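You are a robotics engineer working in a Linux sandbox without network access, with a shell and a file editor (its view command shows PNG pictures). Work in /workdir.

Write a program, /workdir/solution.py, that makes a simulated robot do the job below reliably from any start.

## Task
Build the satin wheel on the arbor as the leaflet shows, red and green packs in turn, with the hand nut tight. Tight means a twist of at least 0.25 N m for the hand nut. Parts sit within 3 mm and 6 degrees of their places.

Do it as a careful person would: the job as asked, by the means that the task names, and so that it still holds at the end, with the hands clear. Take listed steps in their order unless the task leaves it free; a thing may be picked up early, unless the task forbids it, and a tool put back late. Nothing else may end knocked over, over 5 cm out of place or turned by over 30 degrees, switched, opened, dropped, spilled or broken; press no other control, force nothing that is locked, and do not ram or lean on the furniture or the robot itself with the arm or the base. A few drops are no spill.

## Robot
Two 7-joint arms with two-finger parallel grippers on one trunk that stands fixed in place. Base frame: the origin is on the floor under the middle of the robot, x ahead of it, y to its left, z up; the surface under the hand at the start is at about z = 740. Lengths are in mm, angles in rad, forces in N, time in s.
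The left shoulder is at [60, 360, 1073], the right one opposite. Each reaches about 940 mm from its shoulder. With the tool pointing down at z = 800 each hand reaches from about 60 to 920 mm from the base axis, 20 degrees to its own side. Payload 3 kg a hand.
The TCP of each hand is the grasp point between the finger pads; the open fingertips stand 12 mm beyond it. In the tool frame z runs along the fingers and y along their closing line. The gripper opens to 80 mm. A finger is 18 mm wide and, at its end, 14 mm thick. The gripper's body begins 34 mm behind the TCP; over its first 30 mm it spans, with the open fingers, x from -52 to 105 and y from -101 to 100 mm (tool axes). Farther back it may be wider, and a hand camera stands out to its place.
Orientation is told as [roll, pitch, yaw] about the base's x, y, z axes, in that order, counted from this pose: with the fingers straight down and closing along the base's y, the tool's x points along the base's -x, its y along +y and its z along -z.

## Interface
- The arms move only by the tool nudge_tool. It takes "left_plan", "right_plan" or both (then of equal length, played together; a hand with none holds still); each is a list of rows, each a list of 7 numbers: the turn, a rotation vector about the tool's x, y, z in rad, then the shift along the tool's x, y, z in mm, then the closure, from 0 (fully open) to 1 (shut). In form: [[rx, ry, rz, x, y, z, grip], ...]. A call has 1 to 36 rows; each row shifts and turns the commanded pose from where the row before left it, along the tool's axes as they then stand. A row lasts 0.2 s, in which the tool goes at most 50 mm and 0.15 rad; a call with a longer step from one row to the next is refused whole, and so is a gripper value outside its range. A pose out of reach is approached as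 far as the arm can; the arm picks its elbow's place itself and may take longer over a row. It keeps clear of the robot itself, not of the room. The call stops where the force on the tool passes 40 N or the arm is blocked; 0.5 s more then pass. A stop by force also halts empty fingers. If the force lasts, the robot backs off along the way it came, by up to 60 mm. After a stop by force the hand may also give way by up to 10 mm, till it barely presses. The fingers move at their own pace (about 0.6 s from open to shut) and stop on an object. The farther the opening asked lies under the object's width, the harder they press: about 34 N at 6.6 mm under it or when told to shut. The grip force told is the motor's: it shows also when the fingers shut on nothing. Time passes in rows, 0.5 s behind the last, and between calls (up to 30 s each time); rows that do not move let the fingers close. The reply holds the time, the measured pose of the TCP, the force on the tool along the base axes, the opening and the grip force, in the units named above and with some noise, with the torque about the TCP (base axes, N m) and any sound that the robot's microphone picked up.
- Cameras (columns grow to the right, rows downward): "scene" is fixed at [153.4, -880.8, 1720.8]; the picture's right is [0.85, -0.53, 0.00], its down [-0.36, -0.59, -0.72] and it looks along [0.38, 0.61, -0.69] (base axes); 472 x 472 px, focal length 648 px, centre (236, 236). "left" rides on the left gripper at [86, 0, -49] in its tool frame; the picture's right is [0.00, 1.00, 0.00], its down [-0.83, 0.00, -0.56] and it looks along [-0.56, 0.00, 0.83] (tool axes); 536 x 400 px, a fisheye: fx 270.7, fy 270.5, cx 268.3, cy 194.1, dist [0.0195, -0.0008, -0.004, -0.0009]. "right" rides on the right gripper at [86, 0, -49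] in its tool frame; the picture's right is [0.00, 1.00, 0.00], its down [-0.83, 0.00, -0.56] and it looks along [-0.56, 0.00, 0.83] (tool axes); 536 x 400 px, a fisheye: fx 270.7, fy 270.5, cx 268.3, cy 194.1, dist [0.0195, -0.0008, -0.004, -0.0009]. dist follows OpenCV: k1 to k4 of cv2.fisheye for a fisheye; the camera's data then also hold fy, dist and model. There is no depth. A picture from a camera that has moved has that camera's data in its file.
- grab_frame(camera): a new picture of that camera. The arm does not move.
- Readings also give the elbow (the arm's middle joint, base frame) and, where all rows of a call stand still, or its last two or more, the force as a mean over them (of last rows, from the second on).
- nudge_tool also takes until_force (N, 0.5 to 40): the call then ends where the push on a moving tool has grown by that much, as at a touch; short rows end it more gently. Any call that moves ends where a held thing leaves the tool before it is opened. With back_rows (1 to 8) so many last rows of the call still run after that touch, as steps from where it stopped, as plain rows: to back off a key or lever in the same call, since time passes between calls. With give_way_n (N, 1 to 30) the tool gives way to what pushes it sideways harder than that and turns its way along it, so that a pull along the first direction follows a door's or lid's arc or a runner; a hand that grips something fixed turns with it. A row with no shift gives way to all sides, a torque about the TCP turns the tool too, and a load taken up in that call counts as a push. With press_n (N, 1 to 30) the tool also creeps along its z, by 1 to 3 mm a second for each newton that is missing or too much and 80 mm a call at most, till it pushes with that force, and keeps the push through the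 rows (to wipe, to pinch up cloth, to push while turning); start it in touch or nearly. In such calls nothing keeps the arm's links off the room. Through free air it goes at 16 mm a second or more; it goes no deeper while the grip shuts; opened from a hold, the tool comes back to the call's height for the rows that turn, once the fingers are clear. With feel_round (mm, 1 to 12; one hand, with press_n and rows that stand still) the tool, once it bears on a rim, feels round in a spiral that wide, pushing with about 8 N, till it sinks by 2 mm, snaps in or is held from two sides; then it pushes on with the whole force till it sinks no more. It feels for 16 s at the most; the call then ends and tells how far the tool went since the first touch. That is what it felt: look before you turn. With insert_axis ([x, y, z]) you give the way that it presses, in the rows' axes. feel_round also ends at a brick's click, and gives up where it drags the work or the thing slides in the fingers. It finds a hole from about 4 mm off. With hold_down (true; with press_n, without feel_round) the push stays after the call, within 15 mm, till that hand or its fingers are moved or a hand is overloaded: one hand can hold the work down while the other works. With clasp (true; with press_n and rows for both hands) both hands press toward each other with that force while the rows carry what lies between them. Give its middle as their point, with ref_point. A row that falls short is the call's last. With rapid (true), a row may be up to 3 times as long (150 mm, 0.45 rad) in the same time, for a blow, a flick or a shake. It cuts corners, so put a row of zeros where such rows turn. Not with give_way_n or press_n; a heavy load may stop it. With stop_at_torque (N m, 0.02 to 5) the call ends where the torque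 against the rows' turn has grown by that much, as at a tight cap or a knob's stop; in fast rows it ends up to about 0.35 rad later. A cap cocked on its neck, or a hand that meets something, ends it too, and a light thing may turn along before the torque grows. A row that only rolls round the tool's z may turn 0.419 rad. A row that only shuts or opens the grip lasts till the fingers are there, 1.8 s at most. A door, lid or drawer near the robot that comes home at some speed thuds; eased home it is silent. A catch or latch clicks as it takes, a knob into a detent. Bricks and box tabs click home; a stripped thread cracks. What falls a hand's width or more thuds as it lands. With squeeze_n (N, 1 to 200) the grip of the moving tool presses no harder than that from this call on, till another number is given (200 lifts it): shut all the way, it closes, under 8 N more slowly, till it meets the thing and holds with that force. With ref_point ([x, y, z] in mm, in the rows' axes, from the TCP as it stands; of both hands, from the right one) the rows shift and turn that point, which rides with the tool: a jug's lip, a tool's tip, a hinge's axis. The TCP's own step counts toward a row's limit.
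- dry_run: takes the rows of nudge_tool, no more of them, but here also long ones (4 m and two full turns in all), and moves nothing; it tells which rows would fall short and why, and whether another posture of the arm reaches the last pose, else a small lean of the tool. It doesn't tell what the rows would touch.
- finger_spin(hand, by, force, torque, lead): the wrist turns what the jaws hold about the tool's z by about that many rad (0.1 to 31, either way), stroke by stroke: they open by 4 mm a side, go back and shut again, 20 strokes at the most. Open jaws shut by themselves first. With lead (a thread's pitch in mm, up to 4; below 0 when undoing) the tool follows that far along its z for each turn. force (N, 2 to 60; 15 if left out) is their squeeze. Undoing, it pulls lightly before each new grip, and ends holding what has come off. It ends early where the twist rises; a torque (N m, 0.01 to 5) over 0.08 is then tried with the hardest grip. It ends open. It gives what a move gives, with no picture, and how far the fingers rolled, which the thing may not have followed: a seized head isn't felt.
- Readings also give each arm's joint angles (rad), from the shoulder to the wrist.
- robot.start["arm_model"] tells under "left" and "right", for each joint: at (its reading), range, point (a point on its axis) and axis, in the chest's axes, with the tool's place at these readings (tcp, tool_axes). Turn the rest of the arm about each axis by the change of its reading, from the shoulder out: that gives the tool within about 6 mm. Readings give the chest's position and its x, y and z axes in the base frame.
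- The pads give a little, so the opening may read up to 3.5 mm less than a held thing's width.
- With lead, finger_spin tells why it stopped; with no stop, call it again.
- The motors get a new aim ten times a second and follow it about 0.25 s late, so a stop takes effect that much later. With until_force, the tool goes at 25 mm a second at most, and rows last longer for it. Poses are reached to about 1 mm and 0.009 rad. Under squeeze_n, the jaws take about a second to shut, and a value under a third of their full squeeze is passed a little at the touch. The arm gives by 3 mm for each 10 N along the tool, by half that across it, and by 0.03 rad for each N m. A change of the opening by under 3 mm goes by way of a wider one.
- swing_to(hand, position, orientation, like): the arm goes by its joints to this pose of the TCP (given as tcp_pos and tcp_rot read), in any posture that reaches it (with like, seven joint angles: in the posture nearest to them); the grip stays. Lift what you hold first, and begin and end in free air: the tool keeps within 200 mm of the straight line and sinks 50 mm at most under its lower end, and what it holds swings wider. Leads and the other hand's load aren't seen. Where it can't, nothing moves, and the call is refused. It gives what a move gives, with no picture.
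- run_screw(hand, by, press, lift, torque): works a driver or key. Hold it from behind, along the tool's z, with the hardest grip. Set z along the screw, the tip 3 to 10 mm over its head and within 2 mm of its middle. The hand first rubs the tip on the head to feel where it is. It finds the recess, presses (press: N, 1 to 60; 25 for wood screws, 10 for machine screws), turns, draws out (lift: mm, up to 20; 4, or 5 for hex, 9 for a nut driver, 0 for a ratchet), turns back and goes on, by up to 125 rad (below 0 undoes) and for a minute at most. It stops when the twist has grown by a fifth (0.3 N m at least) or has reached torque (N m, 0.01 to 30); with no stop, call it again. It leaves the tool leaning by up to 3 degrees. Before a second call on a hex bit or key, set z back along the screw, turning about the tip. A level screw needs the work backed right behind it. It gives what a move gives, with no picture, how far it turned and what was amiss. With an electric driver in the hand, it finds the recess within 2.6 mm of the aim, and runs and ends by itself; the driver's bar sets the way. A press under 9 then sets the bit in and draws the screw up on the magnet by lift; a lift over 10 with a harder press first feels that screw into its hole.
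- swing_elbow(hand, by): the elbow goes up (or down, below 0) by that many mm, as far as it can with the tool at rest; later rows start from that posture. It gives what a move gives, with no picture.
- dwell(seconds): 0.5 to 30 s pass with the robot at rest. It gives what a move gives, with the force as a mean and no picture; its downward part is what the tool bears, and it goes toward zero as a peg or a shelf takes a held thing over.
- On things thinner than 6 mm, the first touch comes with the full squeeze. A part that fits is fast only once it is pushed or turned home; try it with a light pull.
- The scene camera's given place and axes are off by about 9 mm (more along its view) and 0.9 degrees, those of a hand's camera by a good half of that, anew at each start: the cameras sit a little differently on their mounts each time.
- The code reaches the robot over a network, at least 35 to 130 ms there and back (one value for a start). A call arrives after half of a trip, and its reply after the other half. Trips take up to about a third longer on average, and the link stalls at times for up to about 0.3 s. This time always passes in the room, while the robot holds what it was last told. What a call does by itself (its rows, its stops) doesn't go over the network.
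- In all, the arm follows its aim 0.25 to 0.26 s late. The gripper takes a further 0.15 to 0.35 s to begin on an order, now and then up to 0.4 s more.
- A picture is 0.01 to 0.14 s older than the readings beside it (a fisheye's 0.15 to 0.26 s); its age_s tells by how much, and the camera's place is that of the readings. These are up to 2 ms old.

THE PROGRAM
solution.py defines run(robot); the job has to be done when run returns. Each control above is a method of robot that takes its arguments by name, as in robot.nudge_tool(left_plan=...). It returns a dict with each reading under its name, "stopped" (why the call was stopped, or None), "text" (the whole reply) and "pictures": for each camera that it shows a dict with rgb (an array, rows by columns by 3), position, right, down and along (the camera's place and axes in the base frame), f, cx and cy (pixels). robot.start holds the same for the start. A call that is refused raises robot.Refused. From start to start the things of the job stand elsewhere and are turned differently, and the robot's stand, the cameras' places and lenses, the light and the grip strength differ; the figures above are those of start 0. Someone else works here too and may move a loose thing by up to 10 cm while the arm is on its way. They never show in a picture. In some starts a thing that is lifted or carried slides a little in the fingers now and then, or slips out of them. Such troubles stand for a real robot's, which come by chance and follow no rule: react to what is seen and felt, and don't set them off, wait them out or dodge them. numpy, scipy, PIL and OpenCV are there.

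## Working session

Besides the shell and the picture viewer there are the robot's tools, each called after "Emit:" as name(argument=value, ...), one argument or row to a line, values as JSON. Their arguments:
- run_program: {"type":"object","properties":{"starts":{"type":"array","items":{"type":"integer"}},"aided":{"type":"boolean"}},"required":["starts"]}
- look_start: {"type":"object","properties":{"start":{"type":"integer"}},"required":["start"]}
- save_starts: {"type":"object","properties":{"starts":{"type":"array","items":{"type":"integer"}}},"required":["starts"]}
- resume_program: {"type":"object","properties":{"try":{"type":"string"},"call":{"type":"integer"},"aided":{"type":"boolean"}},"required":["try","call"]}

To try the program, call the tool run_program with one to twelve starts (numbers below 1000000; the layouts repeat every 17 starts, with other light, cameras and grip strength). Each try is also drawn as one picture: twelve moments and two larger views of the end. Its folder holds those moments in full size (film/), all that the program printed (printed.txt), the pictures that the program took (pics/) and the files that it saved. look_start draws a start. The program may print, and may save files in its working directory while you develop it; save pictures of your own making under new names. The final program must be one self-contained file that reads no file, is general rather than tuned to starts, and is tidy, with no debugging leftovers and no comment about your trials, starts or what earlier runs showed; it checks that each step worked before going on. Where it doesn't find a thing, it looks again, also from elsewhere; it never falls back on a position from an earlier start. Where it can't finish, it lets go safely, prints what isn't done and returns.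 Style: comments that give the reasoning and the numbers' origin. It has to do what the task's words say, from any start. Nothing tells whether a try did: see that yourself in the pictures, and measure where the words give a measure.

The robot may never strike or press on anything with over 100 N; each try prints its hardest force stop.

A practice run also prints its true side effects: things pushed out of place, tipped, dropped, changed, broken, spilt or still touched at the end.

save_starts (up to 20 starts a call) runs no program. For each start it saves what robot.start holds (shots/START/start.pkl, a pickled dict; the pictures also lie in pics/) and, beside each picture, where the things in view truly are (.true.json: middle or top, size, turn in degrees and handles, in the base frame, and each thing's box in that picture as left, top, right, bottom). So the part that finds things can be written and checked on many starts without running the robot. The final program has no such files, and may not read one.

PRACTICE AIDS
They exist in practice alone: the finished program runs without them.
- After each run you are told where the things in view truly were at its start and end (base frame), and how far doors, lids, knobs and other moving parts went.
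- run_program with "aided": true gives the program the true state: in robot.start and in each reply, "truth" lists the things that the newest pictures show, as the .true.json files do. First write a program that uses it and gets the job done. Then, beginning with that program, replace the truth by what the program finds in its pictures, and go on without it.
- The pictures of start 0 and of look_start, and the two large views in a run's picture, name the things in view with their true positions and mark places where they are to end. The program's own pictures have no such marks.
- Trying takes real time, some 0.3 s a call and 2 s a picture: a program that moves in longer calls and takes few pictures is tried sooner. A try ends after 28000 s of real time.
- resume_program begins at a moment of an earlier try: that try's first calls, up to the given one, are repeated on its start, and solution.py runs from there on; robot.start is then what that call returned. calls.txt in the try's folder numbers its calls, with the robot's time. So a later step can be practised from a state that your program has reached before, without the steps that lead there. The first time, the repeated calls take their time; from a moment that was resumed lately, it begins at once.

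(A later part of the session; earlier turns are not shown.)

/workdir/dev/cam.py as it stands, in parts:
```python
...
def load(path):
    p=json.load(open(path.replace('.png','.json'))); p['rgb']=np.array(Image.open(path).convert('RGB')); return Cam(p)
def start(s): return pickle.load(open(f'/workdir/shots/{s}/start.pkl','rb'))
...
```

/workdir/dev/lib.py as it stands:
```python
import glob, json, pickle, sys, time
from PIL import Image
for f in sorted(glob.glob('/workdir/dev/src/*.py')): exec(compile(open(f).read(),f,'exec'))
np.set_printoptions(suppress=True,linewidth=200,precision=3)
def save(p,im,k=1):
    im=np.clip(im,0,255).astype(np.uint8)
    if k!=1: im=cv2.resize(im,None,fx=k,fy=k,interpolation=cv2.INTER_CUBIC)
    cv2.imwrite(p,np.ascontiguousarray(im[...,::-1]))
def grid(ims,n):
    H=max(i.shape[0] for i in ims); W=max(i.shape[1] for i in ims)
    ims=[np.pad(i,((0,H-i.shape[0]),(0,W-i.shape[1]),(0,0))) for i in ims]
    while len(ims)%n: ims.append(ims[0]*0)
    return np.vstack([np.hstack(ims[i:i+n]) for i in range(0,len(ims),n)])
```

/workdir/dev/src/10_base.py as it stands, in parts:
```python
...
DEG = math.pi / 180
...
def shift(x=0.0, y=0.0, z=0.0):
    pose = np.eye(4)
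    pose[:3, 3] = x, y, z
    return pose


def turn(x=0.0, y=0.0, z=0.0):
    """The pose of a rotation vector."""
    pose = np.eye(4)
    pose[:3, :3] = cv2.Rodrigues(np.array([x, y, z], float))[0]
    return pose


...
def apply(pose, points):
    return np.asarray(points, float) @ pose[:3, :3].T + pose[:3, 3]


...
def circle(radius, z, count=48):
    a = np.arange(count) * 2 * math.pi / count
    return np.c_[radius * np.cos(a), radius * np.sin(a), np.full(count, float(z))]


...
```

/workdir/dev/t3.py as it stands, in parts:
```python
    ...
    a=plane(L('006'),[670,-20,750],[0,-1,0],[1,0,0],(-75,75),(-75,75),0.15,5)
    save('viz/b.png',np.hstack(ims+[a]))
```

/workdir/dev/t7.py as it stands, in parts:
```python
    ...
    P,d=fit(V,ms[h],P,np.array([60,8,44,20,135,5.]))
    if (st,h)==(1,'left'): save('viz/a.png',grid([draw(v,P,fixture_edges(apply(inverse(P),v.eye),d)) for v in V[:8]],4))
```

```bash
cd /workdir; cat dev/src/50_arm.py; cat dev/logs.py; cat dev/tail_test.py
```

```text
# ----------------------------------------------------------------------------
# The arms
# ----------------------------------------------------------------------------

# Link lengths, from the arm model in robot.start: shoulder to elbow, elbow to wrist, the
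# forearm's axis against that chord, the wrist's offset, and from there to the TCP.
UPPER_ARM, FOREARM, FOREARM_KINK, WRIST_OFFSET, HAND_LENGTH = 326.6, 392.8, 12.1 * DEG, 88.0, 207.0
ROW_SHIFT, ROW_TURN, MOST_ROWS = 45.0, 0.14, 36  # just inside nudge_tool's limits
STILL = 3  # rows at rest after which a picture and the readings agree


def tool_at(x, y, z, yaw):
    return shift(x, y, z) @ turn(z=yaw) @ FINGERS_DOWN


def tilt_and_yaw(tool):
    """The tool's attitude as a yaw about the vertical, then a tilt (a rotation vector)."""
    axis = np.array([tool[1, 2], -tool[0, 2], 0.0])
    tilt = unit(axis) * math.atan2(np.linalg.norm(axis), -tool[2, 2])
    return tilt, heading(turn(*-tilt) @ tool @ FINGERS_DOWN)


class Link:
    """The line to the robot. It keeps the newest readings, which cover both arms."""

    def __init__(self, robot):
        self.robot, self.readings = robot, robot.start

    def call(self, control, **arguments):
        self.readings = getattr(self.robot, control)(**arguments)
        return self.readings


class Arm:
    def __init__(self, link, name):
        self.link, self.name, self.side = link, name, 1 if name == "left" else -1
        model = link.readings["arm_model"][name]
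        self.shoulder = np.add(model["point"][0], link.readings["chest position"])
        self.roll_range = model["range"][6]
        self.closure = 0.0
        picture = link.readings["pictures"][name]
        self.camera = Camera(picture, self.pose)
        self.first_view = View(picture, self.camera, self.pose, self.opening)

    def reading(self, what):
        return self.link.readings[f"{self.name}_{what}"]

    @property
    def pose(self):
        pose = shift(*self.reading("tcp_pos"))
        pose[:3, :3] = Rotation.from_euler("xyz", self.reading("tcp_rot")).as_matrix()
        return pose @ FINGERS_DOWN

    @property
    def opening(self):
        return self.reading("grip_width")

    def posture(self, tool):
        """With the elbow up: the reach left over, the wrist's bend, its sideways skew, and joint 7."""
        down = tool[:3, 2]
        root = tool[:3, 3] - HAND_LENGTH * down - self.shoulder
        forearm = unit(root)
        # With a nearly straight wrist the forearm tells little about the way the wrist faces;
        # the robot then keeps it facing outward and moves the elbow instead.
        outward = 0.7 * unit(root * [1, 1, 0]) + 0.3 * UP * (down @ unit(root * [1, 1, 0]))
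        for _ in range(3):
            out = forearm + outward
            out = unit(out - (out @ down) * down)
            line = root - WRIST_OFFSET * out
            span = max(100.0, math.sqrt(line @ line))
            line = line / span
            dip = FOREARM_KINK + math.acos(min(1.0, (FOREARM ** 2 + span ** 2 - UPPER_ARM ** 2) / (2 * FOREARM * span)))
            forearm = line * math.cos(dip) - unit(UP - line[2] * line) * math.sin(dip)
        ahead, along = forearm @ out, forearm @ down
        roll = self.side * math.atan2(-out @ tool[:3, 1], -out @ tool[:3, 0])
        middle = sum(self.roll_range) / 2
        return (UPPER_ARM + FOREARM - span, math.atan2(ahead, along),
                math.sqrt(max(0.0, 1 - ahead ** 2 - along ** 2)), middle + wrap(roll - middle))

    def roll(self, tool):
        return self.posture(tool)[3]

    def reaches(self, tool):
        """Reach with a margin: short of the stretched arm, an awkward wrist and joint 7's ends."""
        slack, bend, skew, roll = self.posture(tool)
        return (slack > 5 and -0.15 < bend < 2.5 and skew < 0.25
                and self.roll_range[0] + 0.15 < roll < self.roll_range[1] - 0.3)

    def line(self, start, goal, pace=1.0):
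        """The poses, one for each row, of a straight move that turns the way joint 7 can."""
        (tilt0, yaw0), (tilt1, yaw1) = tilt_and_yaw(start), tilt_and_yaw(goal)
        rolled = self.side * (self.roll(goal) - self.roll(start))
        swing = rolled + wrap(yaw1 - yaw0 - rolled)
        count = math.ceil(max(apart(start, goal) / ROW_SHIFT,
                              math.hypot(swing, np.linalg.norm(tilt1 - tilt0)) / ROW_TURN, 1e-3) / pace)
        return [shift(*(start[:3, 3] + share * (goal[:3, 3] - start[:3, 3])))
                @ turn(*(tilt0 + share * (tilt1 - tilt0))) @ turn(z=yaw0 + share * swing) @ FINGERS_DOWN
                for share in np.arange(1, count + 1) / count]

    def play(self, poses, rest=0, **options):
        """Go through the poses and stand still for some rows. Returns why it stopped early, if it did."""
        poses = [self.pose] + poses
        rows = [[float(v) for v in np.roll(between(a, b), 3)] + [self.closure] for a, b in zip(poses, poses[1:])]
        rows += [[0.0] * 6 + [self.closure]] * rest
        for first in range(0, len(rows), MOST_ROWS):
            reply = self.link.call("nudge_tool", **{f"{self.name}_plan": rows[first:first + MOST_ROWS]}, **options)
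            if reply["stopped"]:
                return reply["stopped"]
        return None

    def move(self, *goals, pace=1.0, rest=0, **options):
        poses = [self.pose]
        for goal in goals:
            poses += self.line(poses[-1], goal, pace)
        return self.play(poses[1:], rest, **options)

    def set_opening(self, opening, **options):
        self.closure = float(np.clip(1 - opening / FULL_OPENING, 0, 1))
        self.play([], 1, **options)

    def look(self):
        picture = self.link.robot.grab_frame(camera=self.name)["pictures"][self.name]
        return View(picture, self.camera, self.pose, self.opening)


exec(open('/workdir/dev/lib.py').read())
def loadlog(path):
    L=pickle.load(open(path+'/log.pkl','rb')); cams={}; out=[]
    for d in L:
        if 'pic' not in d: continue
        if d['hand'] not in cams: cams[d['hand']]=Camera(d['pic'],d['tool'])
        v=View(d['pic'],cams[d['hand']],d['tool'],d['opening']); v.tag=d['tag']; v.hand=d['hand']; v.truth=d.get('truth'); v.q=d.get('q'); v.d=d
        out.append(v)
    return out,cams
def calibrated(path):
    A,cams=loadlog(path)
    P0=find_arbor([v for v in A if v.tag in('start','survey')])
    Ps=[]
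    for h in cams:
        P,share=calibrate([v for v in A if v.tag=='cal' and v.hand==h],P0); Ps.append((P,share))
    return A,cams,Ps

NAMES={'wheel flange':FLANGE,'slotted hub':HUB,'red fleece pack':RED,'green fleece pack':GREEN,'brass collar':COLLAR,'hand nut':NUT}
def truths(V):
    T={}
    for v in V:
        for t in v.truth or []: T[(t['name'],tuple(t['centre']))]=t
    return list(T.values())
def compare(parts,T):
    out=[]; used=set()
    for t in T:
        if t['name'] not in NAMES: continue
        k=NAMES[t['name']]; c=[p for p in parts if p.kind is k]
        p=min(c,key=lambda p:np.linalg.norm(p.middle-t['centre'])) if c else None
        if p is None or np.linalg.norm(p.middle-t['centre'])>25: out.append(('MISSING',t['name'],t['centre'])); continue
        used.add(id(p)); e=p.middle-t['centre']; dy=wrap(heading(p.pose)-t['yaw']*DEG,k.period)/DEG if k.period else 0; dt=lean(p.pose)/DEG-t['tilt']
        if abs(e).max()>1.6 or abs(dy)>3 or abs(dt)>3: out.append((k.name,t['centre'],e.round(1),round(dy,1),round(dt,1)))
    return out+[('EXTRA',p.kind.name,p.middle.round()) for p in parts if id(p) not in used]
def overlay(v,parts,k=2):
    im=cv2.resize(np.clip(v.rgb*1.25,0,255).astype(np.uint8),None,fx=k,fy=k,interpolation=cv2.INTER_CUBIC)
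    for p in parts:
        for e in p.kind.edges(apply(inverse(p.pose),v.eye)):
            for q in v.project(apply(p.pose,e.points)): cv2.circle(im,tuple(int(x) for x in ((q+0.5)*k-0.5).round()),0 if k<3 else 1,(255,0,255) if e.colour else (0,255,255),-1)
    return im

import pickle
LOG=[]; TXT=open('debug.txt','w')
def dbg(*a): print(*a,file=TXT,flush=True)
_call=Link.call
def call(self,control,**k):
    r=_call(self,control,**k); self.n=getattr(self,'n',0)+1
    h=k.get('hand') or ('left' if 'left_plan' in k else 'right')
    dbg(self.n,control,h,r['clock'],r[h+'_tcp_pos'],r[h+'_tcp_rot'],'F',r[h+'_wrist_force'],'M',r[h+'_moment'],'w',r[h+'_grip_width'],r[h+'_gripper_force'],r['stopped'],{a:b for a,b in k.items() if 'plan' not in a},'|',[l for l in r['text'].split('\n') if not l.startswith(('left_','right_','chest','clock'))])
    return r
Link.call=call
TRUTH=[]
def merge(truth):
    for t in truth or []:
        same=[u for u in TRUTH if u['name']==t['name'] and np.linalg.norm(np.subtract(u['centre'],t['centre']))<25]
        for u in same: TRUTH.remove(u)
        TRUTH.append(t)
def snap(arm,tag):
    r=arm.link.robot.grab_frame(camera=arm.name); p=r['pictures'][arm.name]; arm.link.n=getattr(arm.link,'n',0)+1
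    LOG.append(dict(tag=tag,hand=arm.name,pic=p,tool=arm.pose,opening=arm.opening,truth=r.get('truth'),q=arm.reading('joint angles'),n=arm.link.n))
    arm.truth=r.get('truth')
    dbg(arm.link.n,'snap',tag,[(t['name'][:7],t['centre'],t['yaw'],t['tilt']) for t in r.get('truth') or [] if t['centre'][2]>775])
    return View(p,arm.camera,arm.pose,arm.opening)
def tpose(t): return shift(t['centre'][0],t['centre'][1],t['foot_top_z'][0])@turn(z=t['yaw']*DEG)
def tsolid(t): return Solid.box(*[(-s/2,s/2) for s in t['size'][:2]],(0,t['size'][2])).at(tpose(t))
SKIN=np.vstack([s.skin(12) for s in BODY])
def room(tool,opening,solids):
    P=apply(tool,np.vstack([SKIN]+[s.skin(6) for s in finger_solids(opening)])); P=P[P[:,2]<900]
    return min(s.distance(P).min() for s in solids)
park=lambda a: tool_at(460,a.side*520,1050,0)
def lifted(T,z): return shift(z=z-T[2,3])@T
def travel(a,goal):
    a.move(lifted(a.pose,max(935,a.pose[2,3])),lifted(goal,max(935,goal[2,3])),goal,rest=3)
def settle(a,goal,tol=0.35):
    for _ in range(4):
        if np.linalg.norm((goal[:2,3]-a.pose[:2,3]))<tol: break
        a.move(goal,rest=1)
def pick(a,t,P,gx,gz,width,yaws,ok=lambda T:True):
    others=[tsolid(u) for u in TRUTH if u is not t]+[s.at(P) for s in ARBOR]
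    c=[]
    for y in yaws:
        T=tpose(t)@tool_at(gx,0,gz,y*DEG)
        if a.reaches(T): c.append((min(room(T,width+16,others),15)-abs(a.roll(T)+0.5),T))
    sc,T=max(c,key=lambda x:x[0]); dbg('pick',t,sc)
    a.closure=1-min(80,width+16)/80
    travel(a,shift(z=60)@T); snap(a,'hover '+t['name'])
    a.move(shift(z=8)@T,pace=0.6); a.move(T,until_force=10)
    a.set_opening(0); a.play([],3); held=inverse(a.pose)@tpose(t); snap(a,'gripped '+t['name'])
    a.move(shift(z=40)@a.pose,pace=0.5,rest=3); snap(a,'lifted '+t['name']); TRUTH.remove(t)
    return held
def nearest(a,name,P):
    c=[t for t in TRUTH if name in t['name'] and t['centre'][2]<775 and not t['tilt'] and np.linalg.norm(np.subtract(t['centre'],a.shoulder)[:2])<770]
    return min(c,key=lambda t:np.linalg.norm(np.subtract(t['centre'],a.shoulder)[:2])) if c else None
def ring(arms,P,name,gz,width,seat,yaws,seat_yaw=None):
    for a in arms:
        t=nearest(a,name,P)
        if t: break
    held=pick(a,t,P,0,gz,width,yaws)
    c=[P@shift(z=seat)@turn(z=y*DEG)@inverse(held) for y in range(0,360,45)]
    T=min(c,key=lambda T:abs(a.roll(T)+0.3))
    top=shift(z=STUD_Z+10-seat)@T
    travel(a,top); settle(a,top); snap(a,'over '+name)
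    if name=='nut':
        a.move(shift(z=STUD_Z-6-seat)@T,until_force=5,rest=0); a.play([],3); snap(a,'on '+name)
        for _ in range(3):
            r=a.link.call('finger_spin',hand=a.name,by=31,lead=1.75,torque=0.4); a.closure=1-a.opening/80; a.play([],3); snap(a,'spun')
    else:
        low=lifted(T,max(T[2,3],TABLE_Z+STUD_Z-34+3))
        a.move(low,until_force=10); a.play([],3); snap(a,'on '+name)
        a.set_opening(width+10); a.play([],3); snap(a,'released '+name)
    a.move(lifted(a.pose,915),rest=3); snap(a,'after '+name)
    return a
def run(robot):
  try:
    old=pickle.load(open('/workdir/runs/007_start0/log.pkl','rb')); st=pickle.load(open('/workdir/shots/0/start.pkl','rb'))
    link=Link(robot); link.readings=st; arms=[Arm(link,'left'),Arm(link,'right')]; link.readings=robot.start
    LOG.extend(old)
    for d in old:
        if d['tag'] in('survey','cal'): merge(d['truth'])
    TRUTH[:]=[t for t in TRUTH if t['centre'][:2] not in([709.,137.],[741.,-214.]) and t['name']!='leaflet']
    P=shift(670,-20,740); hub=dict(yaw=-89)
    for name,a,slot,turnby,dy in (('red',arms[0],90,0,0),('red',arms[0],180,20,0.8),('green',arms[1],225,0,1.6)):
        t=nearest(a,name,P)
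        held=pick(a,t,P,7,31,16,[0])
        yaw=slot*DEG+wrap(hub['yaw']*DEG-slot*DEG,45*DEG)
        T=P@shift(z=SHOULDER_Z+10)@turn(z=yaw)@shift(48.3,dy)@tool_at(7,0,31,0)@shift(-(held@[7,0,31,1])[0],0,-(held@[7,0,31,1])[2])
        top=shift(z=43)@T
        travel(a,shift(z=55)@T); snap(a,'over '+name); a.move(top,rest=1); settle(a,top); a.play([],2); snap(a,'mouth '+name); dbg('goal',T[:3,3])
        for z in (36,30,15,-1):
            s=a.move(shift(z=z)@T,until_force=8); a.play([],3); snap(a,'in '+name)
            if s: break
        if s and z>0:
            a.play([],2,press_n=10,feel_round=3); a.play([],3); snap(a,'felt')
        if turnby:
            S=a.pose
            a.play([P@turn(z=u*DEG)@inverse(P)@S for u in np.linspace(0,turnby,6)[1:]],3,until_force=10); snap(a,'turned')
        a.set_opening(24); a.move(lifted(a.pose,915),rest=3); snap(a,'after '+name)
        hub=[t for t in a.truth if 'hub' in t['name']][0]
    travel(a,park(a)); travel(arms[0],park(arms[0]))
    a=ring(arms,P,'flange',13.5,58,SHOULDER_Z+50,range(0,360,15)); travel(a,park(a))
    a=ring(arms,P,'collar',13.5,32,SHOULDER_Z+60,range(0,360,15)); travel(a,park(a))
    a=ring(arms,P,'nut',22,42,SHOULDER_Z+72,range(0,360,60)); travel(a,park(a))
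  finally:
    pickle.dump(LOG,open('log.pkl','wb'))
```

View /workdir/start0/pics/000_scene.png

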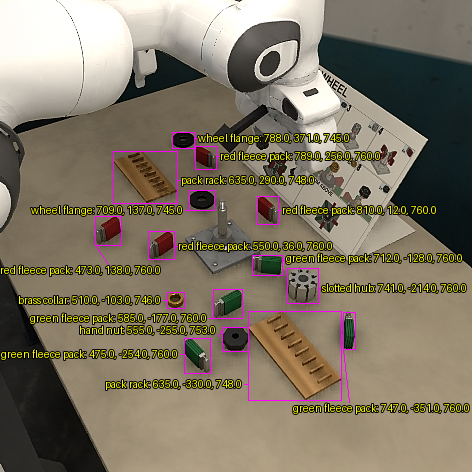

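```bash
cd /workdir; cat dev/lib.py dev/t11.py dev/tail_collect.py; ls runs/008_start0 shots/0 shots/0/pics viz | head -120; cat shots/0/pics/*scene*.true.json 2>/dev/null | head -c 1500
```

```text
import glob, json, pickle, sys, time
from PIL import Image
for f in sorted(glob.glob('/workdir/dev/src/*.py')): exec(compile(open(f).read(),f,'exec'))
np.set_printoptions(suppress=True,linewidth=200,precision=3)
def save(p,im,k=1):
    im=np.clip(im,0,255).astype(np.uint8)
    if k!=1: im=cv2.resize(im,None,fx=k,fy=k,interpolation=cv2.INTER_CUBIC)
    cv2.imwrite(p,np.ascontiguousarray(im[...,::-1]))
def grid(ims,n):
    H=max(i.shape[0] for i in ims); W=max(i.shape[1] for i in ims)
    ims=[np.pad(i,((0,H-i.shape[0]),(0,W-i.shape[1]),(0,0))) for i in ims]
    while len(ims)%n: ims.append(ims[0]*0)
    return np.vstack([np.hstack(ims[i:i+n]) for i in range(0,len(ims),n)])
exec(open('dev/logs.py').read())
for run in sys.argv[1:]:
    t0=time.time(); A,cams,Ps=calibrated('runs/'+run); V=[v for v in A if v.tag in('start','survey','cal')]; T=truths(V)
    t1=time.time(); L=find_leaflet(V); R=find_racks(V); t2=time.time()
    tl=[t for t in T if t['name']=='leaflet'][0]
    print(run,[round(s,2) for _,s in Ps],'leaflet',L is not None and (apply(L,[96.5,0,133])-tl['centre']).round(1),L is not None and round(heading(L)/DEG-90-tl['yaw'],1),'racks',[(min(((r[:2,3]-t['centre'][:2],round(wrap(heading(r)/DEG-t['yaw'],180),1)) for t in T if 'rack' in t['name']),key=lambda x:abs(x[0]).sum())) for r in R])
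    DEBUG.clear(); parts=find_parts(V,placed(ARBOR,Ps[0][0])+placed(LEAFLET,L)); t3=time.time()
    print('  ',compare(parts,T),'times',np.round([t1-t0,t2-t1,t3-t2],1))
    print('  ',' '.join(f"{f[1].kind.name[:3]}{'' if f[1] in parts else '*'}:{f[0]:.2f}" if f else '-' for s,f in DEBUG))
import pickle
LOG=[]
def snap(arm,tag):
    r=arm.link.robot.grab_frame(camera=arm.name); p=r['pictures'][arm.name]
    LOG.append(dict(tag=tag,hand=arm.name,pic=p,tool=arm.pose,opening=arm.opening,truth=r.get('truth'),q=arm.reading('joint angles')))
    return arm.view_of(p)
def run(robot):
    link=Link(robot); arms=[Arm(link,'left'),Arm(link,'right')]
    for a in arms: LOG.append(dict(tag='start',hand=a.name,pic=robot.start['pictures'][a.name],tool=a.pose,opening=a.opening,truth=robot.start.get('truth'),q=a.reading('joint angles')))
    views=[a.first_view for a in arms]
    park=lambda a: tool_at(460,a.side*520,1050,0)
    arms[1].move(park(arms[1]))
    for a in arms:
        for x,y in ((480,130),(720,130),(740,430),(480,430)):
            a.move(tool_at(x,a.side*y,1010,0),rest=3); views.append(snap(a,'survey'))
        a.move(park(a))
    score,P=best_place(plan(views,'grey',748),(60,60),np.arange(-45,45,7.5)*DEG,20)
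    print(score,P[:3,3],heading(P))
    for a in arms:
        off=P[:3,3]-a.shoulder; az=math.atan2(off[1],off[0])
        for k,pitch,back,z in ((90,0,0,915),(0,0,45,915),(0,-30,160,935),(0,20,-20,925),(-90,0,0,915),(-135,-20,70,925),(-180,0,-20,915)):
            T=shift(P[0,3],P[1,3],z)@turn(z=az+a.side*k*DEG)@shift(-back)@turn(y=pitch*DEG)@FINGERS_DOWN
            while a.posture(T)[1]<8: T=shift(-5*math.cos(az),-5*math.sin(az))@T
            s=a.move(T,rest=3); snap(a,'cal')
            print(a.name,k,between(T,a.pose).round(3),s,np.round(a.posture(T)[2:],2),a.reading('joint angles'))
        a.move(shift(z=60)@a.pose,park(a))
    pickle.dump(LOG,open('log.pkl','wb'))
runs/008_start0:
calls.txt
debug.txt
film
film.png
log.pkl
pics
printed.txt
solution.py

shots/0:
pics
start.pkl

shots/0/pics:
000_left.json
000_left.png
000_left.true.json
000_right.json
000_right.png
000_right.true.json
000_scene.json
000_scene.png
000_scene.true.json

viz:
a.png
b.png
scenes0.png
scenes1.png
{"time_s": 0.0, "things": [{"name": "wheel flange", "centre": [788.0, 371.0, 745.0], "size": [58.0, 58.0, 10.0], "yaw": 77.0, "tilt": 0, "foot_top_z": [740.0, 750.0], "box": [172, 132, 194, 148]}, {"name": "wheel flange", "centre": [709.0, 137.0, 745.0], "size": [58.0, 58.0, 10.0], "yaw": 99.0, "tilt": 0, "foot_top_z": [740.0, 750.0], "box": [189, 190, 214, 210]}, {"name": "slotted hub", "centre": [741.0, -214.0, 760.0], "size": [58.0, 58.0, 40.0], "yaw": -109.0, "tilt": 0, "foot_top_z": [740.0, 780.0], "box": [287, 268, 318, 303]}, {"name": "red fleece pack", "centre": [789.0, 256.0, 760.0], "size": [60.0, 16.0, 39.0], "yaw": 108.0, "tilt": 0, "foot_top_z": [740.0, 779.0], "box": [195, 146, 216, 169]}, {"name": "red fleece pack", "centre": [473.0, 138.0, 760.0], "size": [60.0, 16.0, 39.0], "yaw":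 17.0, "tilt": 0, "foot_top_z": [740.0, 779.0], "box": [95, 216, 121, 245]}, {"name": "red fleece pack", "centre": [550.0, 36.0, 760.0], "size": [60.0, 16.0, 39.0], "yaw": 14.0, "tilt": 0, "foot_top_z": [740.0, 779.0], "box": [148, 231, 174, 259]}, {"name": "red fleece pack", "centre": [810.0, 12.0, 760.0], "size": [60.0, 16.0, 39.0], "yaw": 94.0, "tilt": 0, "foot_top_z": [740.0, 779.0], "box": [257, 196, 278, 224]}, {"name": "green fleece pack", "centre": [712.0, -128.0, 760.0], "size": [60.0, 16.0, 39.0], "yaw": -38.0, "tilt": 0, "foot_top_z": [740.0, 779.0], "box": [252, 255, 282, 275]}, {"name": "green fleece pack", "centre": [475.0, -254.0, 760.0], "size": [60.0, 16.0, 39.0], "y
```

```bash
cd /workdir; cat > dev/layouts.py <<'EOF'
exec(open('/workdir/dev/logs.py').read())
def layout(n):
    T={}
    for c in ('scene','left','right'):
        for t in json.load(open(f'/workdir/shots/{n}/pics/000_{c}.true.json'))['things']: T[(t['name'],tuple(t['centre']))]=t
    import os
    for r in glob.glob(f'/workdir/runs/006_start{n}/log.pkl'):
        for d in pickle.load(open(r,'rb')):
            for t in d.get('truth') or []: T[(t['name'],tuple(t['centre']))]=t
    return list(T.values())
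EOF
cat > dev/t13.py <<'EOF'
exec(open('/workdir/dev/layouts.py').read())
ims=[]
for n in range(17):
    T=layout(n); im=np.full((330,480,3),235,np.uint8); s=0.4
    px=lambda p:(int(240-p[1]*s),int(330-(p[0]-280)*s))
    st=pickle.load(open(f'shots/{n}/start.pkl','rb'))
    for h in ('left','right'):
        sh=np.add(st['arm_model'][h]['point'][0],st['chest position']); cv2.circle(im,px(sh),int(795*s),(150,150,255),1)
    for t in T:
        col={'red':(220,0,0),'gre':(0,150,0),'whe':(0,0,0),'slo':(120,120,120),'bra':(220,170,0),'han':(0,0,200),'pac':(200,150,90),'lea':(255,255,255)}.get(t['name'][:3],(90,90,130))
        P=shift(*t['centre'])@turn(z=t['yaw']*DEG)
        c=apply(P,np.array([[-1,-1,0],[1,-1,0],[1,1,0],[-1,1,0]])*np.array(t['size'])/2)
        if t['name'][:3] in('whe','slo','bra','han'): cv2.circle(im,px(t['centre']),int(t['size'][0]/2*s),col,-1)
        elif t['name'][:3]=='pac': cv2.polylines(im,[np.array([px(q) for q in c])],True,col,2)
        else: cv2.fillConvexPoly(im,np.array([px(q) for q in c]),col)
        if 'pack' in t['name'] and 'rack' not in t['name']:
            cv2.circle(im,px(apply(P,[-30,0,0])),2,(0,0,255),-1)
            if t['tilt']: cv2.putText(im,str(int(t['tilt'])),px(t['centre']),0,0.5,(200,0,200),2)
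    cv2.putText(im,f'{n} ({len(T)})',(5,20),0,0.7,(0,0,0),2); im[:,-1]=0; im[-1]=0; ims.append(im)
save('viz/a.png',grid(ims[:9],3)); save('viz/b.png',grid(ims[9:],3))
EOF
python3 dev/t13.py
```

```text
(no output)
```

View /workdir/viz/a.png

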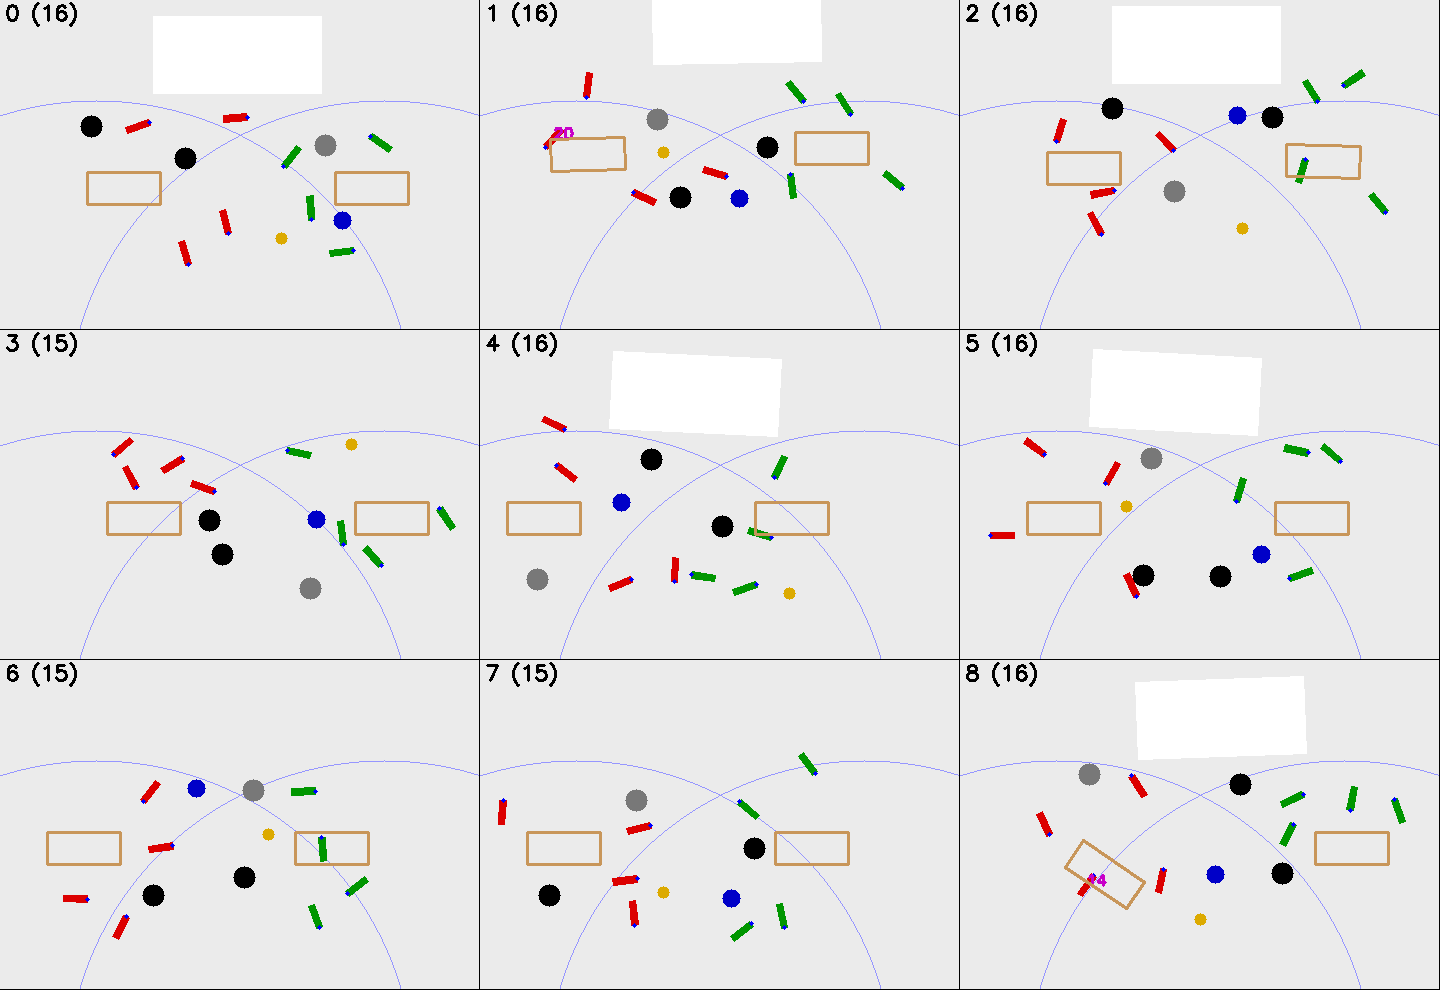

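View /workdir/viz/b.png

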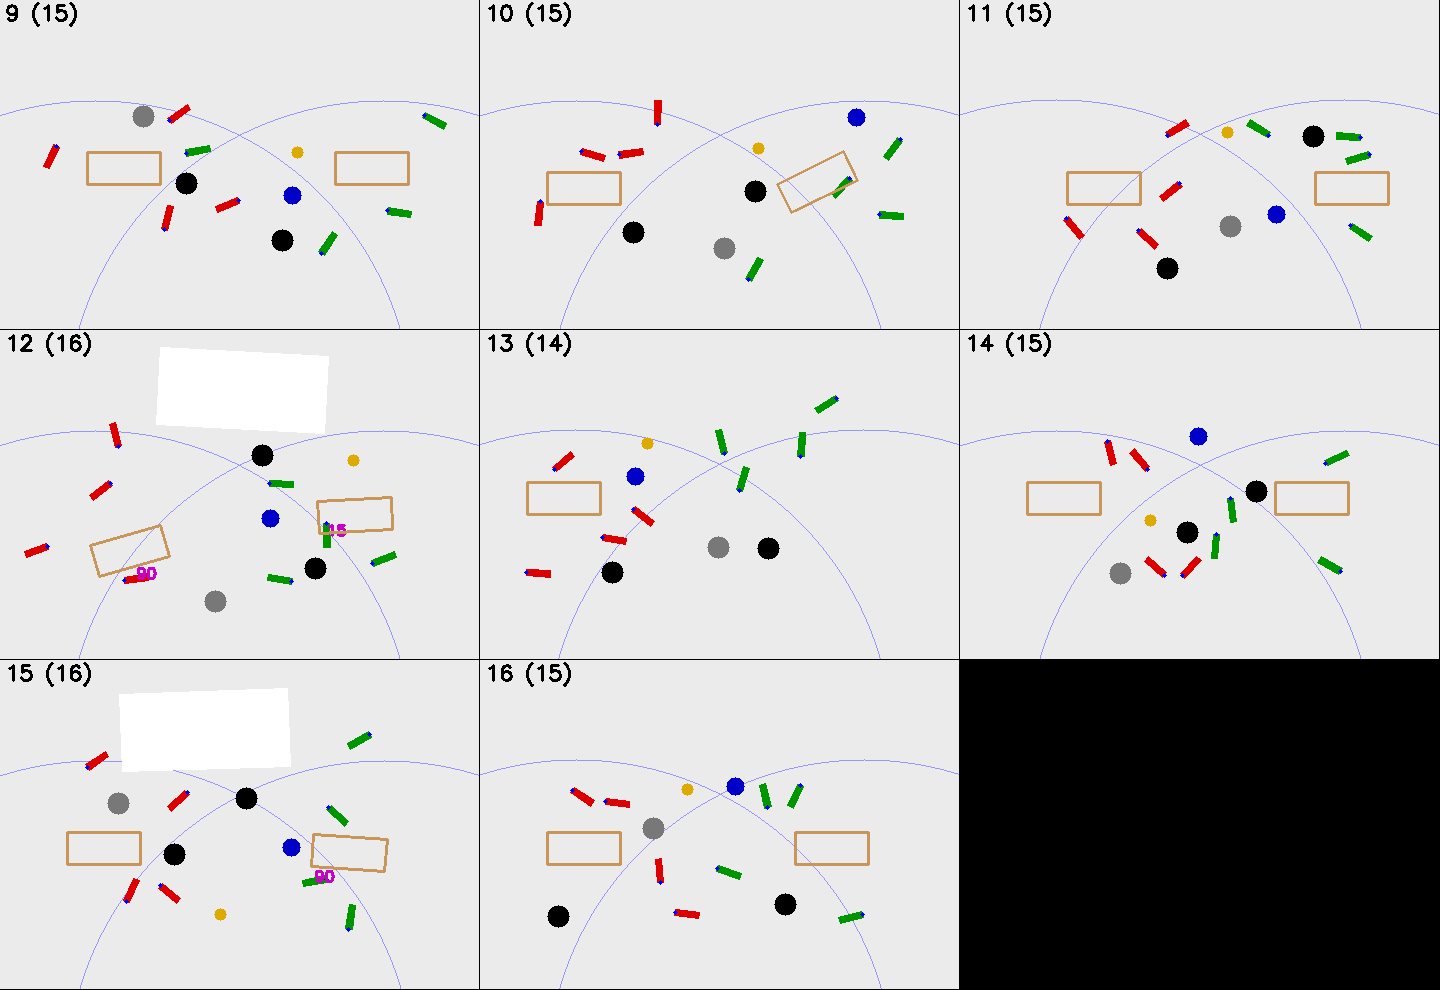

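```bash
cd /workdir; df -h . | tail -1; head -12 runs/008_start0/calls.txt | cut -c1-160; grep -c . runs/008_start0/calls.txt; cat > dev/t14.py <<'EOF'
exec(open('/workdir/dev/layouts.py').read())
for n in range(17):
    st=pickle.load(open(f'shots/{n}/start.pkl','rb')); T=layout(n)
    R=[t for t in T if 'rack' in t['name']]
    print(n,st['left_tcp_pos'],st['right_tcp_pos'],st['left_tcp_rot'],np.round(np.add(st['arm_model']['left']['point'][0],st['chest position'])),[ (t['centre'][:2],t['yaw']) for t in R],[t['centre'][:2] for t in T if 'leaf' in t['name']])
print(st['arm_model']['left']['range'],st['arm_model']['right']['range'])
EOF
python3 dev/t14.py | cut -c1-230; grep -n "finger_spin" runs/008_start0/debug.txt | cut -c1-600; cat dev/ortho.py
```

```text
/dev/vda        252G  1.8G   80G   3% /
1 2.2 s nudge_tool
2 4.1 s nudge_tool
3 4.2 s grab_frame
4 6.6 s nudge_tool
5 6.6 s grab_frame
6 9.2 s nudge_tool
7 9.3 s grab_frame
8 11.6 s nudge_tool
9 11.7 s grab_frame
10 12.8 s nudge_tool
11 15.8 s nudge_tool
12 15.9 s grab_frame
253
0 [598.7, 224.2, 1072.2] [633.1, -247.7, 1143.0] [0.0, 0.0, 0.0] [  60.  360. 1073.] [([635.0, 290.0], -90.0), ([635.0, -330.0], -90.0)] [[967.0, 7.0]]
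1 [579.2, 178.0, 1155.6] [550.4, -323.3, 1082.9] [0.0, 0.0, 0.0] [  60.  360. 1073.] [([735.0, -280.0], -90.0), ([719.0, 330.0], -88.0)] [[1043.0, -43.0]]
2 [513.1, 301.8, 1125.3] [535.0, -250.2, 1077.8] [0.0, 0.0, 0.0] [  60.  360. 1073.] [([701.0, -308.0], -91.0), ([685.0, 290.0], -90.0)] [[993.0, 10.0]]
3 [630.9, 169.8, 1153.7] [491.7, -192.2, 1080.6] [0.0, 0.0, 0.0] [  60.  360. 1073.] [([635.0, -380.0], -90.0), ([635.0, 240.0], -90.0)] []
4 [432.4, 378.7, 1058.4] [531.1, -77.2, 1139.8] [0.0, 0.0, 0.0] [  60.  360. 1073.] [([635.0, 440.0], -90.0), ([635.0, -180.0], -90.0)] [[945.0, 61.0]]
5 [568.3, 293.9, 1099.3] [590.7, -111.2, 1096.2] [0.0, 0.0, 0.0] [  60.  360. 1073.] [([635.0, 340.0], -90.0), ([635.0, -280.0], -90.0)] [[948.0, 62.0]]
6 [419.3, 346.2, 1127.3] [631.2, -104.5, 1156.4] [0.0, 0.0, 0.0] [  60.  360. 1073.] [([635.0, -230.0], -90.0), ([635.0, 390.0], -90.0)] []
7 [402.3, 417.3, 1074.6] [579.3, -71.2, 1124.9] [0.0, 0.0, 0.0] [  60.  360. 1073.] [([635.0, 390.0], -90.0), ([635.0, -230.0], -90.0)] []
8 [508.8, 214.1, 1056.6] [548.4, -197.0, 1138.9] [0.0, 0.0, 0.0] [  60.  360. 1073.] [([568.0, 238.0], -124.0), ([635.0, -380.0], -90.0)] [[960.0, -53.0]]
9 [634.0, 277.8, 1089.9] [522.8, -254.8, 1134.3] [0.0, 0.0, 0.0] [  60.  360. 1073.] [([685.0, 290.0], -90.0), ([685.0, -330.0], -90.0)] []
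10 [632.2, 229.6, 1082.5] [547.5, -244.9, 1154.5] [0.0, 0.0, 0.0] [  60.  360. 1073.] [([635.0, 340.0], -90.0), ([649.0, -244.0], -64.0)] []
11 [498.4, 153.0, 1160.9] [482.6, -218.0, 1069.4] [0.0, 0.0, 0.0] [  60.  360. 1073.] [([635.0, -380.0], -90.0), ([635.0, 240.0], -90.0)] []
12 [634.2, 273.2, 1093.7] [542.6, -211.0, 1141.7] [0.0, 0.0, 0.0] [  60.  360. 1073.] [([553.0, 275.0], -74.0), ([641.0, -288.0], -87.0)] [[954.0, -7.0]]
13 [461.3, 324.4, 1072.3] [575.6, -47.6, 1143.1] [0.0, 0.0, 0.0] [  60.  360. 1073.] [([685.0, 390.0], -90.0)] []
14 [592.5, 356.0, 1065.4] [637.0, -244.0, 1067.8] [0.0, 0.0, 0.0] [  60.  360. 1073.] [([685.0, -280.0], -90.0), ([685.0, 340.0], -90.0)] []
15 [484.2, 278.1, 1067.6] [569.0, -157.4, 1107.9] [0.0, 0.0, 0.0] [  60.  360. 1073.] [([635.0, 340.0], -90.0), ([623.0, -273.0], -94.0)] [[929.0, 87.0]]
16 [511.4, 210.6, 1087.8] [607.6, -166.1, 1164.7] [0.0, 0.0, 0.0] [  60.  360. 1073.] [([635.0, 340.0], -90.0), ([635.0, -280.0], -90.0)] []
[[-2.86234, 2.86234], [-1.72788, 1.72788], [-2.86234, 2.86234], [0.10472, 3.03687], [-2.86234, 2.86234], [-0.57596, 3.12414], [-3.64774, 2.07694]] [[-2.86234, 2.86234], [-1.72788, 1.72788], [-2.86234, 2.86234], [0.10472, 3.03687],
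163:154 finger_spin right 384.8 [670.0, -20.3, 884.6] [0.002, 0.002, -1.736] F [0.3, -0.7, -0.4] M [0.02, -0.03, -0.02] w 63.6 0.0 None {'hand': 'right', 'by': 31, 'lead': 1.75, 'torque': 0.4} | ['fingers rolled: 18.5', 'strokes: 7']
166:157 finger_spin right 453.9 [670.0, -19.9, 880.5] [0.0, -0.011, -1.742] F [0.0, 1.1, 0.8] M [-0.02, 0.0, 0.06] w 63.6 0.0 None {'hand': 'right', 'by': 31, 'lead': 1.75, 'torque': 0.4} | ['fingers rolled: 15.708', 'strokes: 6']
169:160 finger_spin right 494.1 [670.0, -19.7, 880.2] [-0.002, 0.005, 1.467] F [0.0, -0.5, 0.6] M [0.01, -0.01, -0.03] w 62.7 0.0 the twist at the wrist rose to the torque asked for {'hand': 'right', 'by': 31, 'lead': 1.75, 'torque': 0.4} | ['fingers rolled: 3.648', 'strokes: 4', 'stopped: the twist at the wrist rose to the torque asked for']
exec(open('dev/logs.py').read())
def ortho(v,pose,xs,ys,k=12,gain=1.3):
    X=np.arange(xs[0],xs[1],1/k); Y=np.arange(ys[0],ys[1],1/k)
    im=sample(v.rgb,v.project(apply(pose,lattice(X,Y,0)))).transpose(1,0,2)*gain
    im=np.clip(im,0,255).astype(np.uint8).copy()
    for x in range(int(np.ceil(xs[0]/5))*5,int(xs[1]),5):
        c=int((x-xs[0])*k); im[::4,c]=(0,255,255); cv2.putText(im,str(x),(c+2,12),0,0.4,(255,255,0))
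    for y in range(int(np.ceil(ys[0]/5))*5,int(ys[1]),5):
        c=int((y-ys[0])*k); im[c,::4]=(0,255,255); cv2.putText(im,str(y),(2,c-2),0,0.4,(255,255,0))
    return im
```

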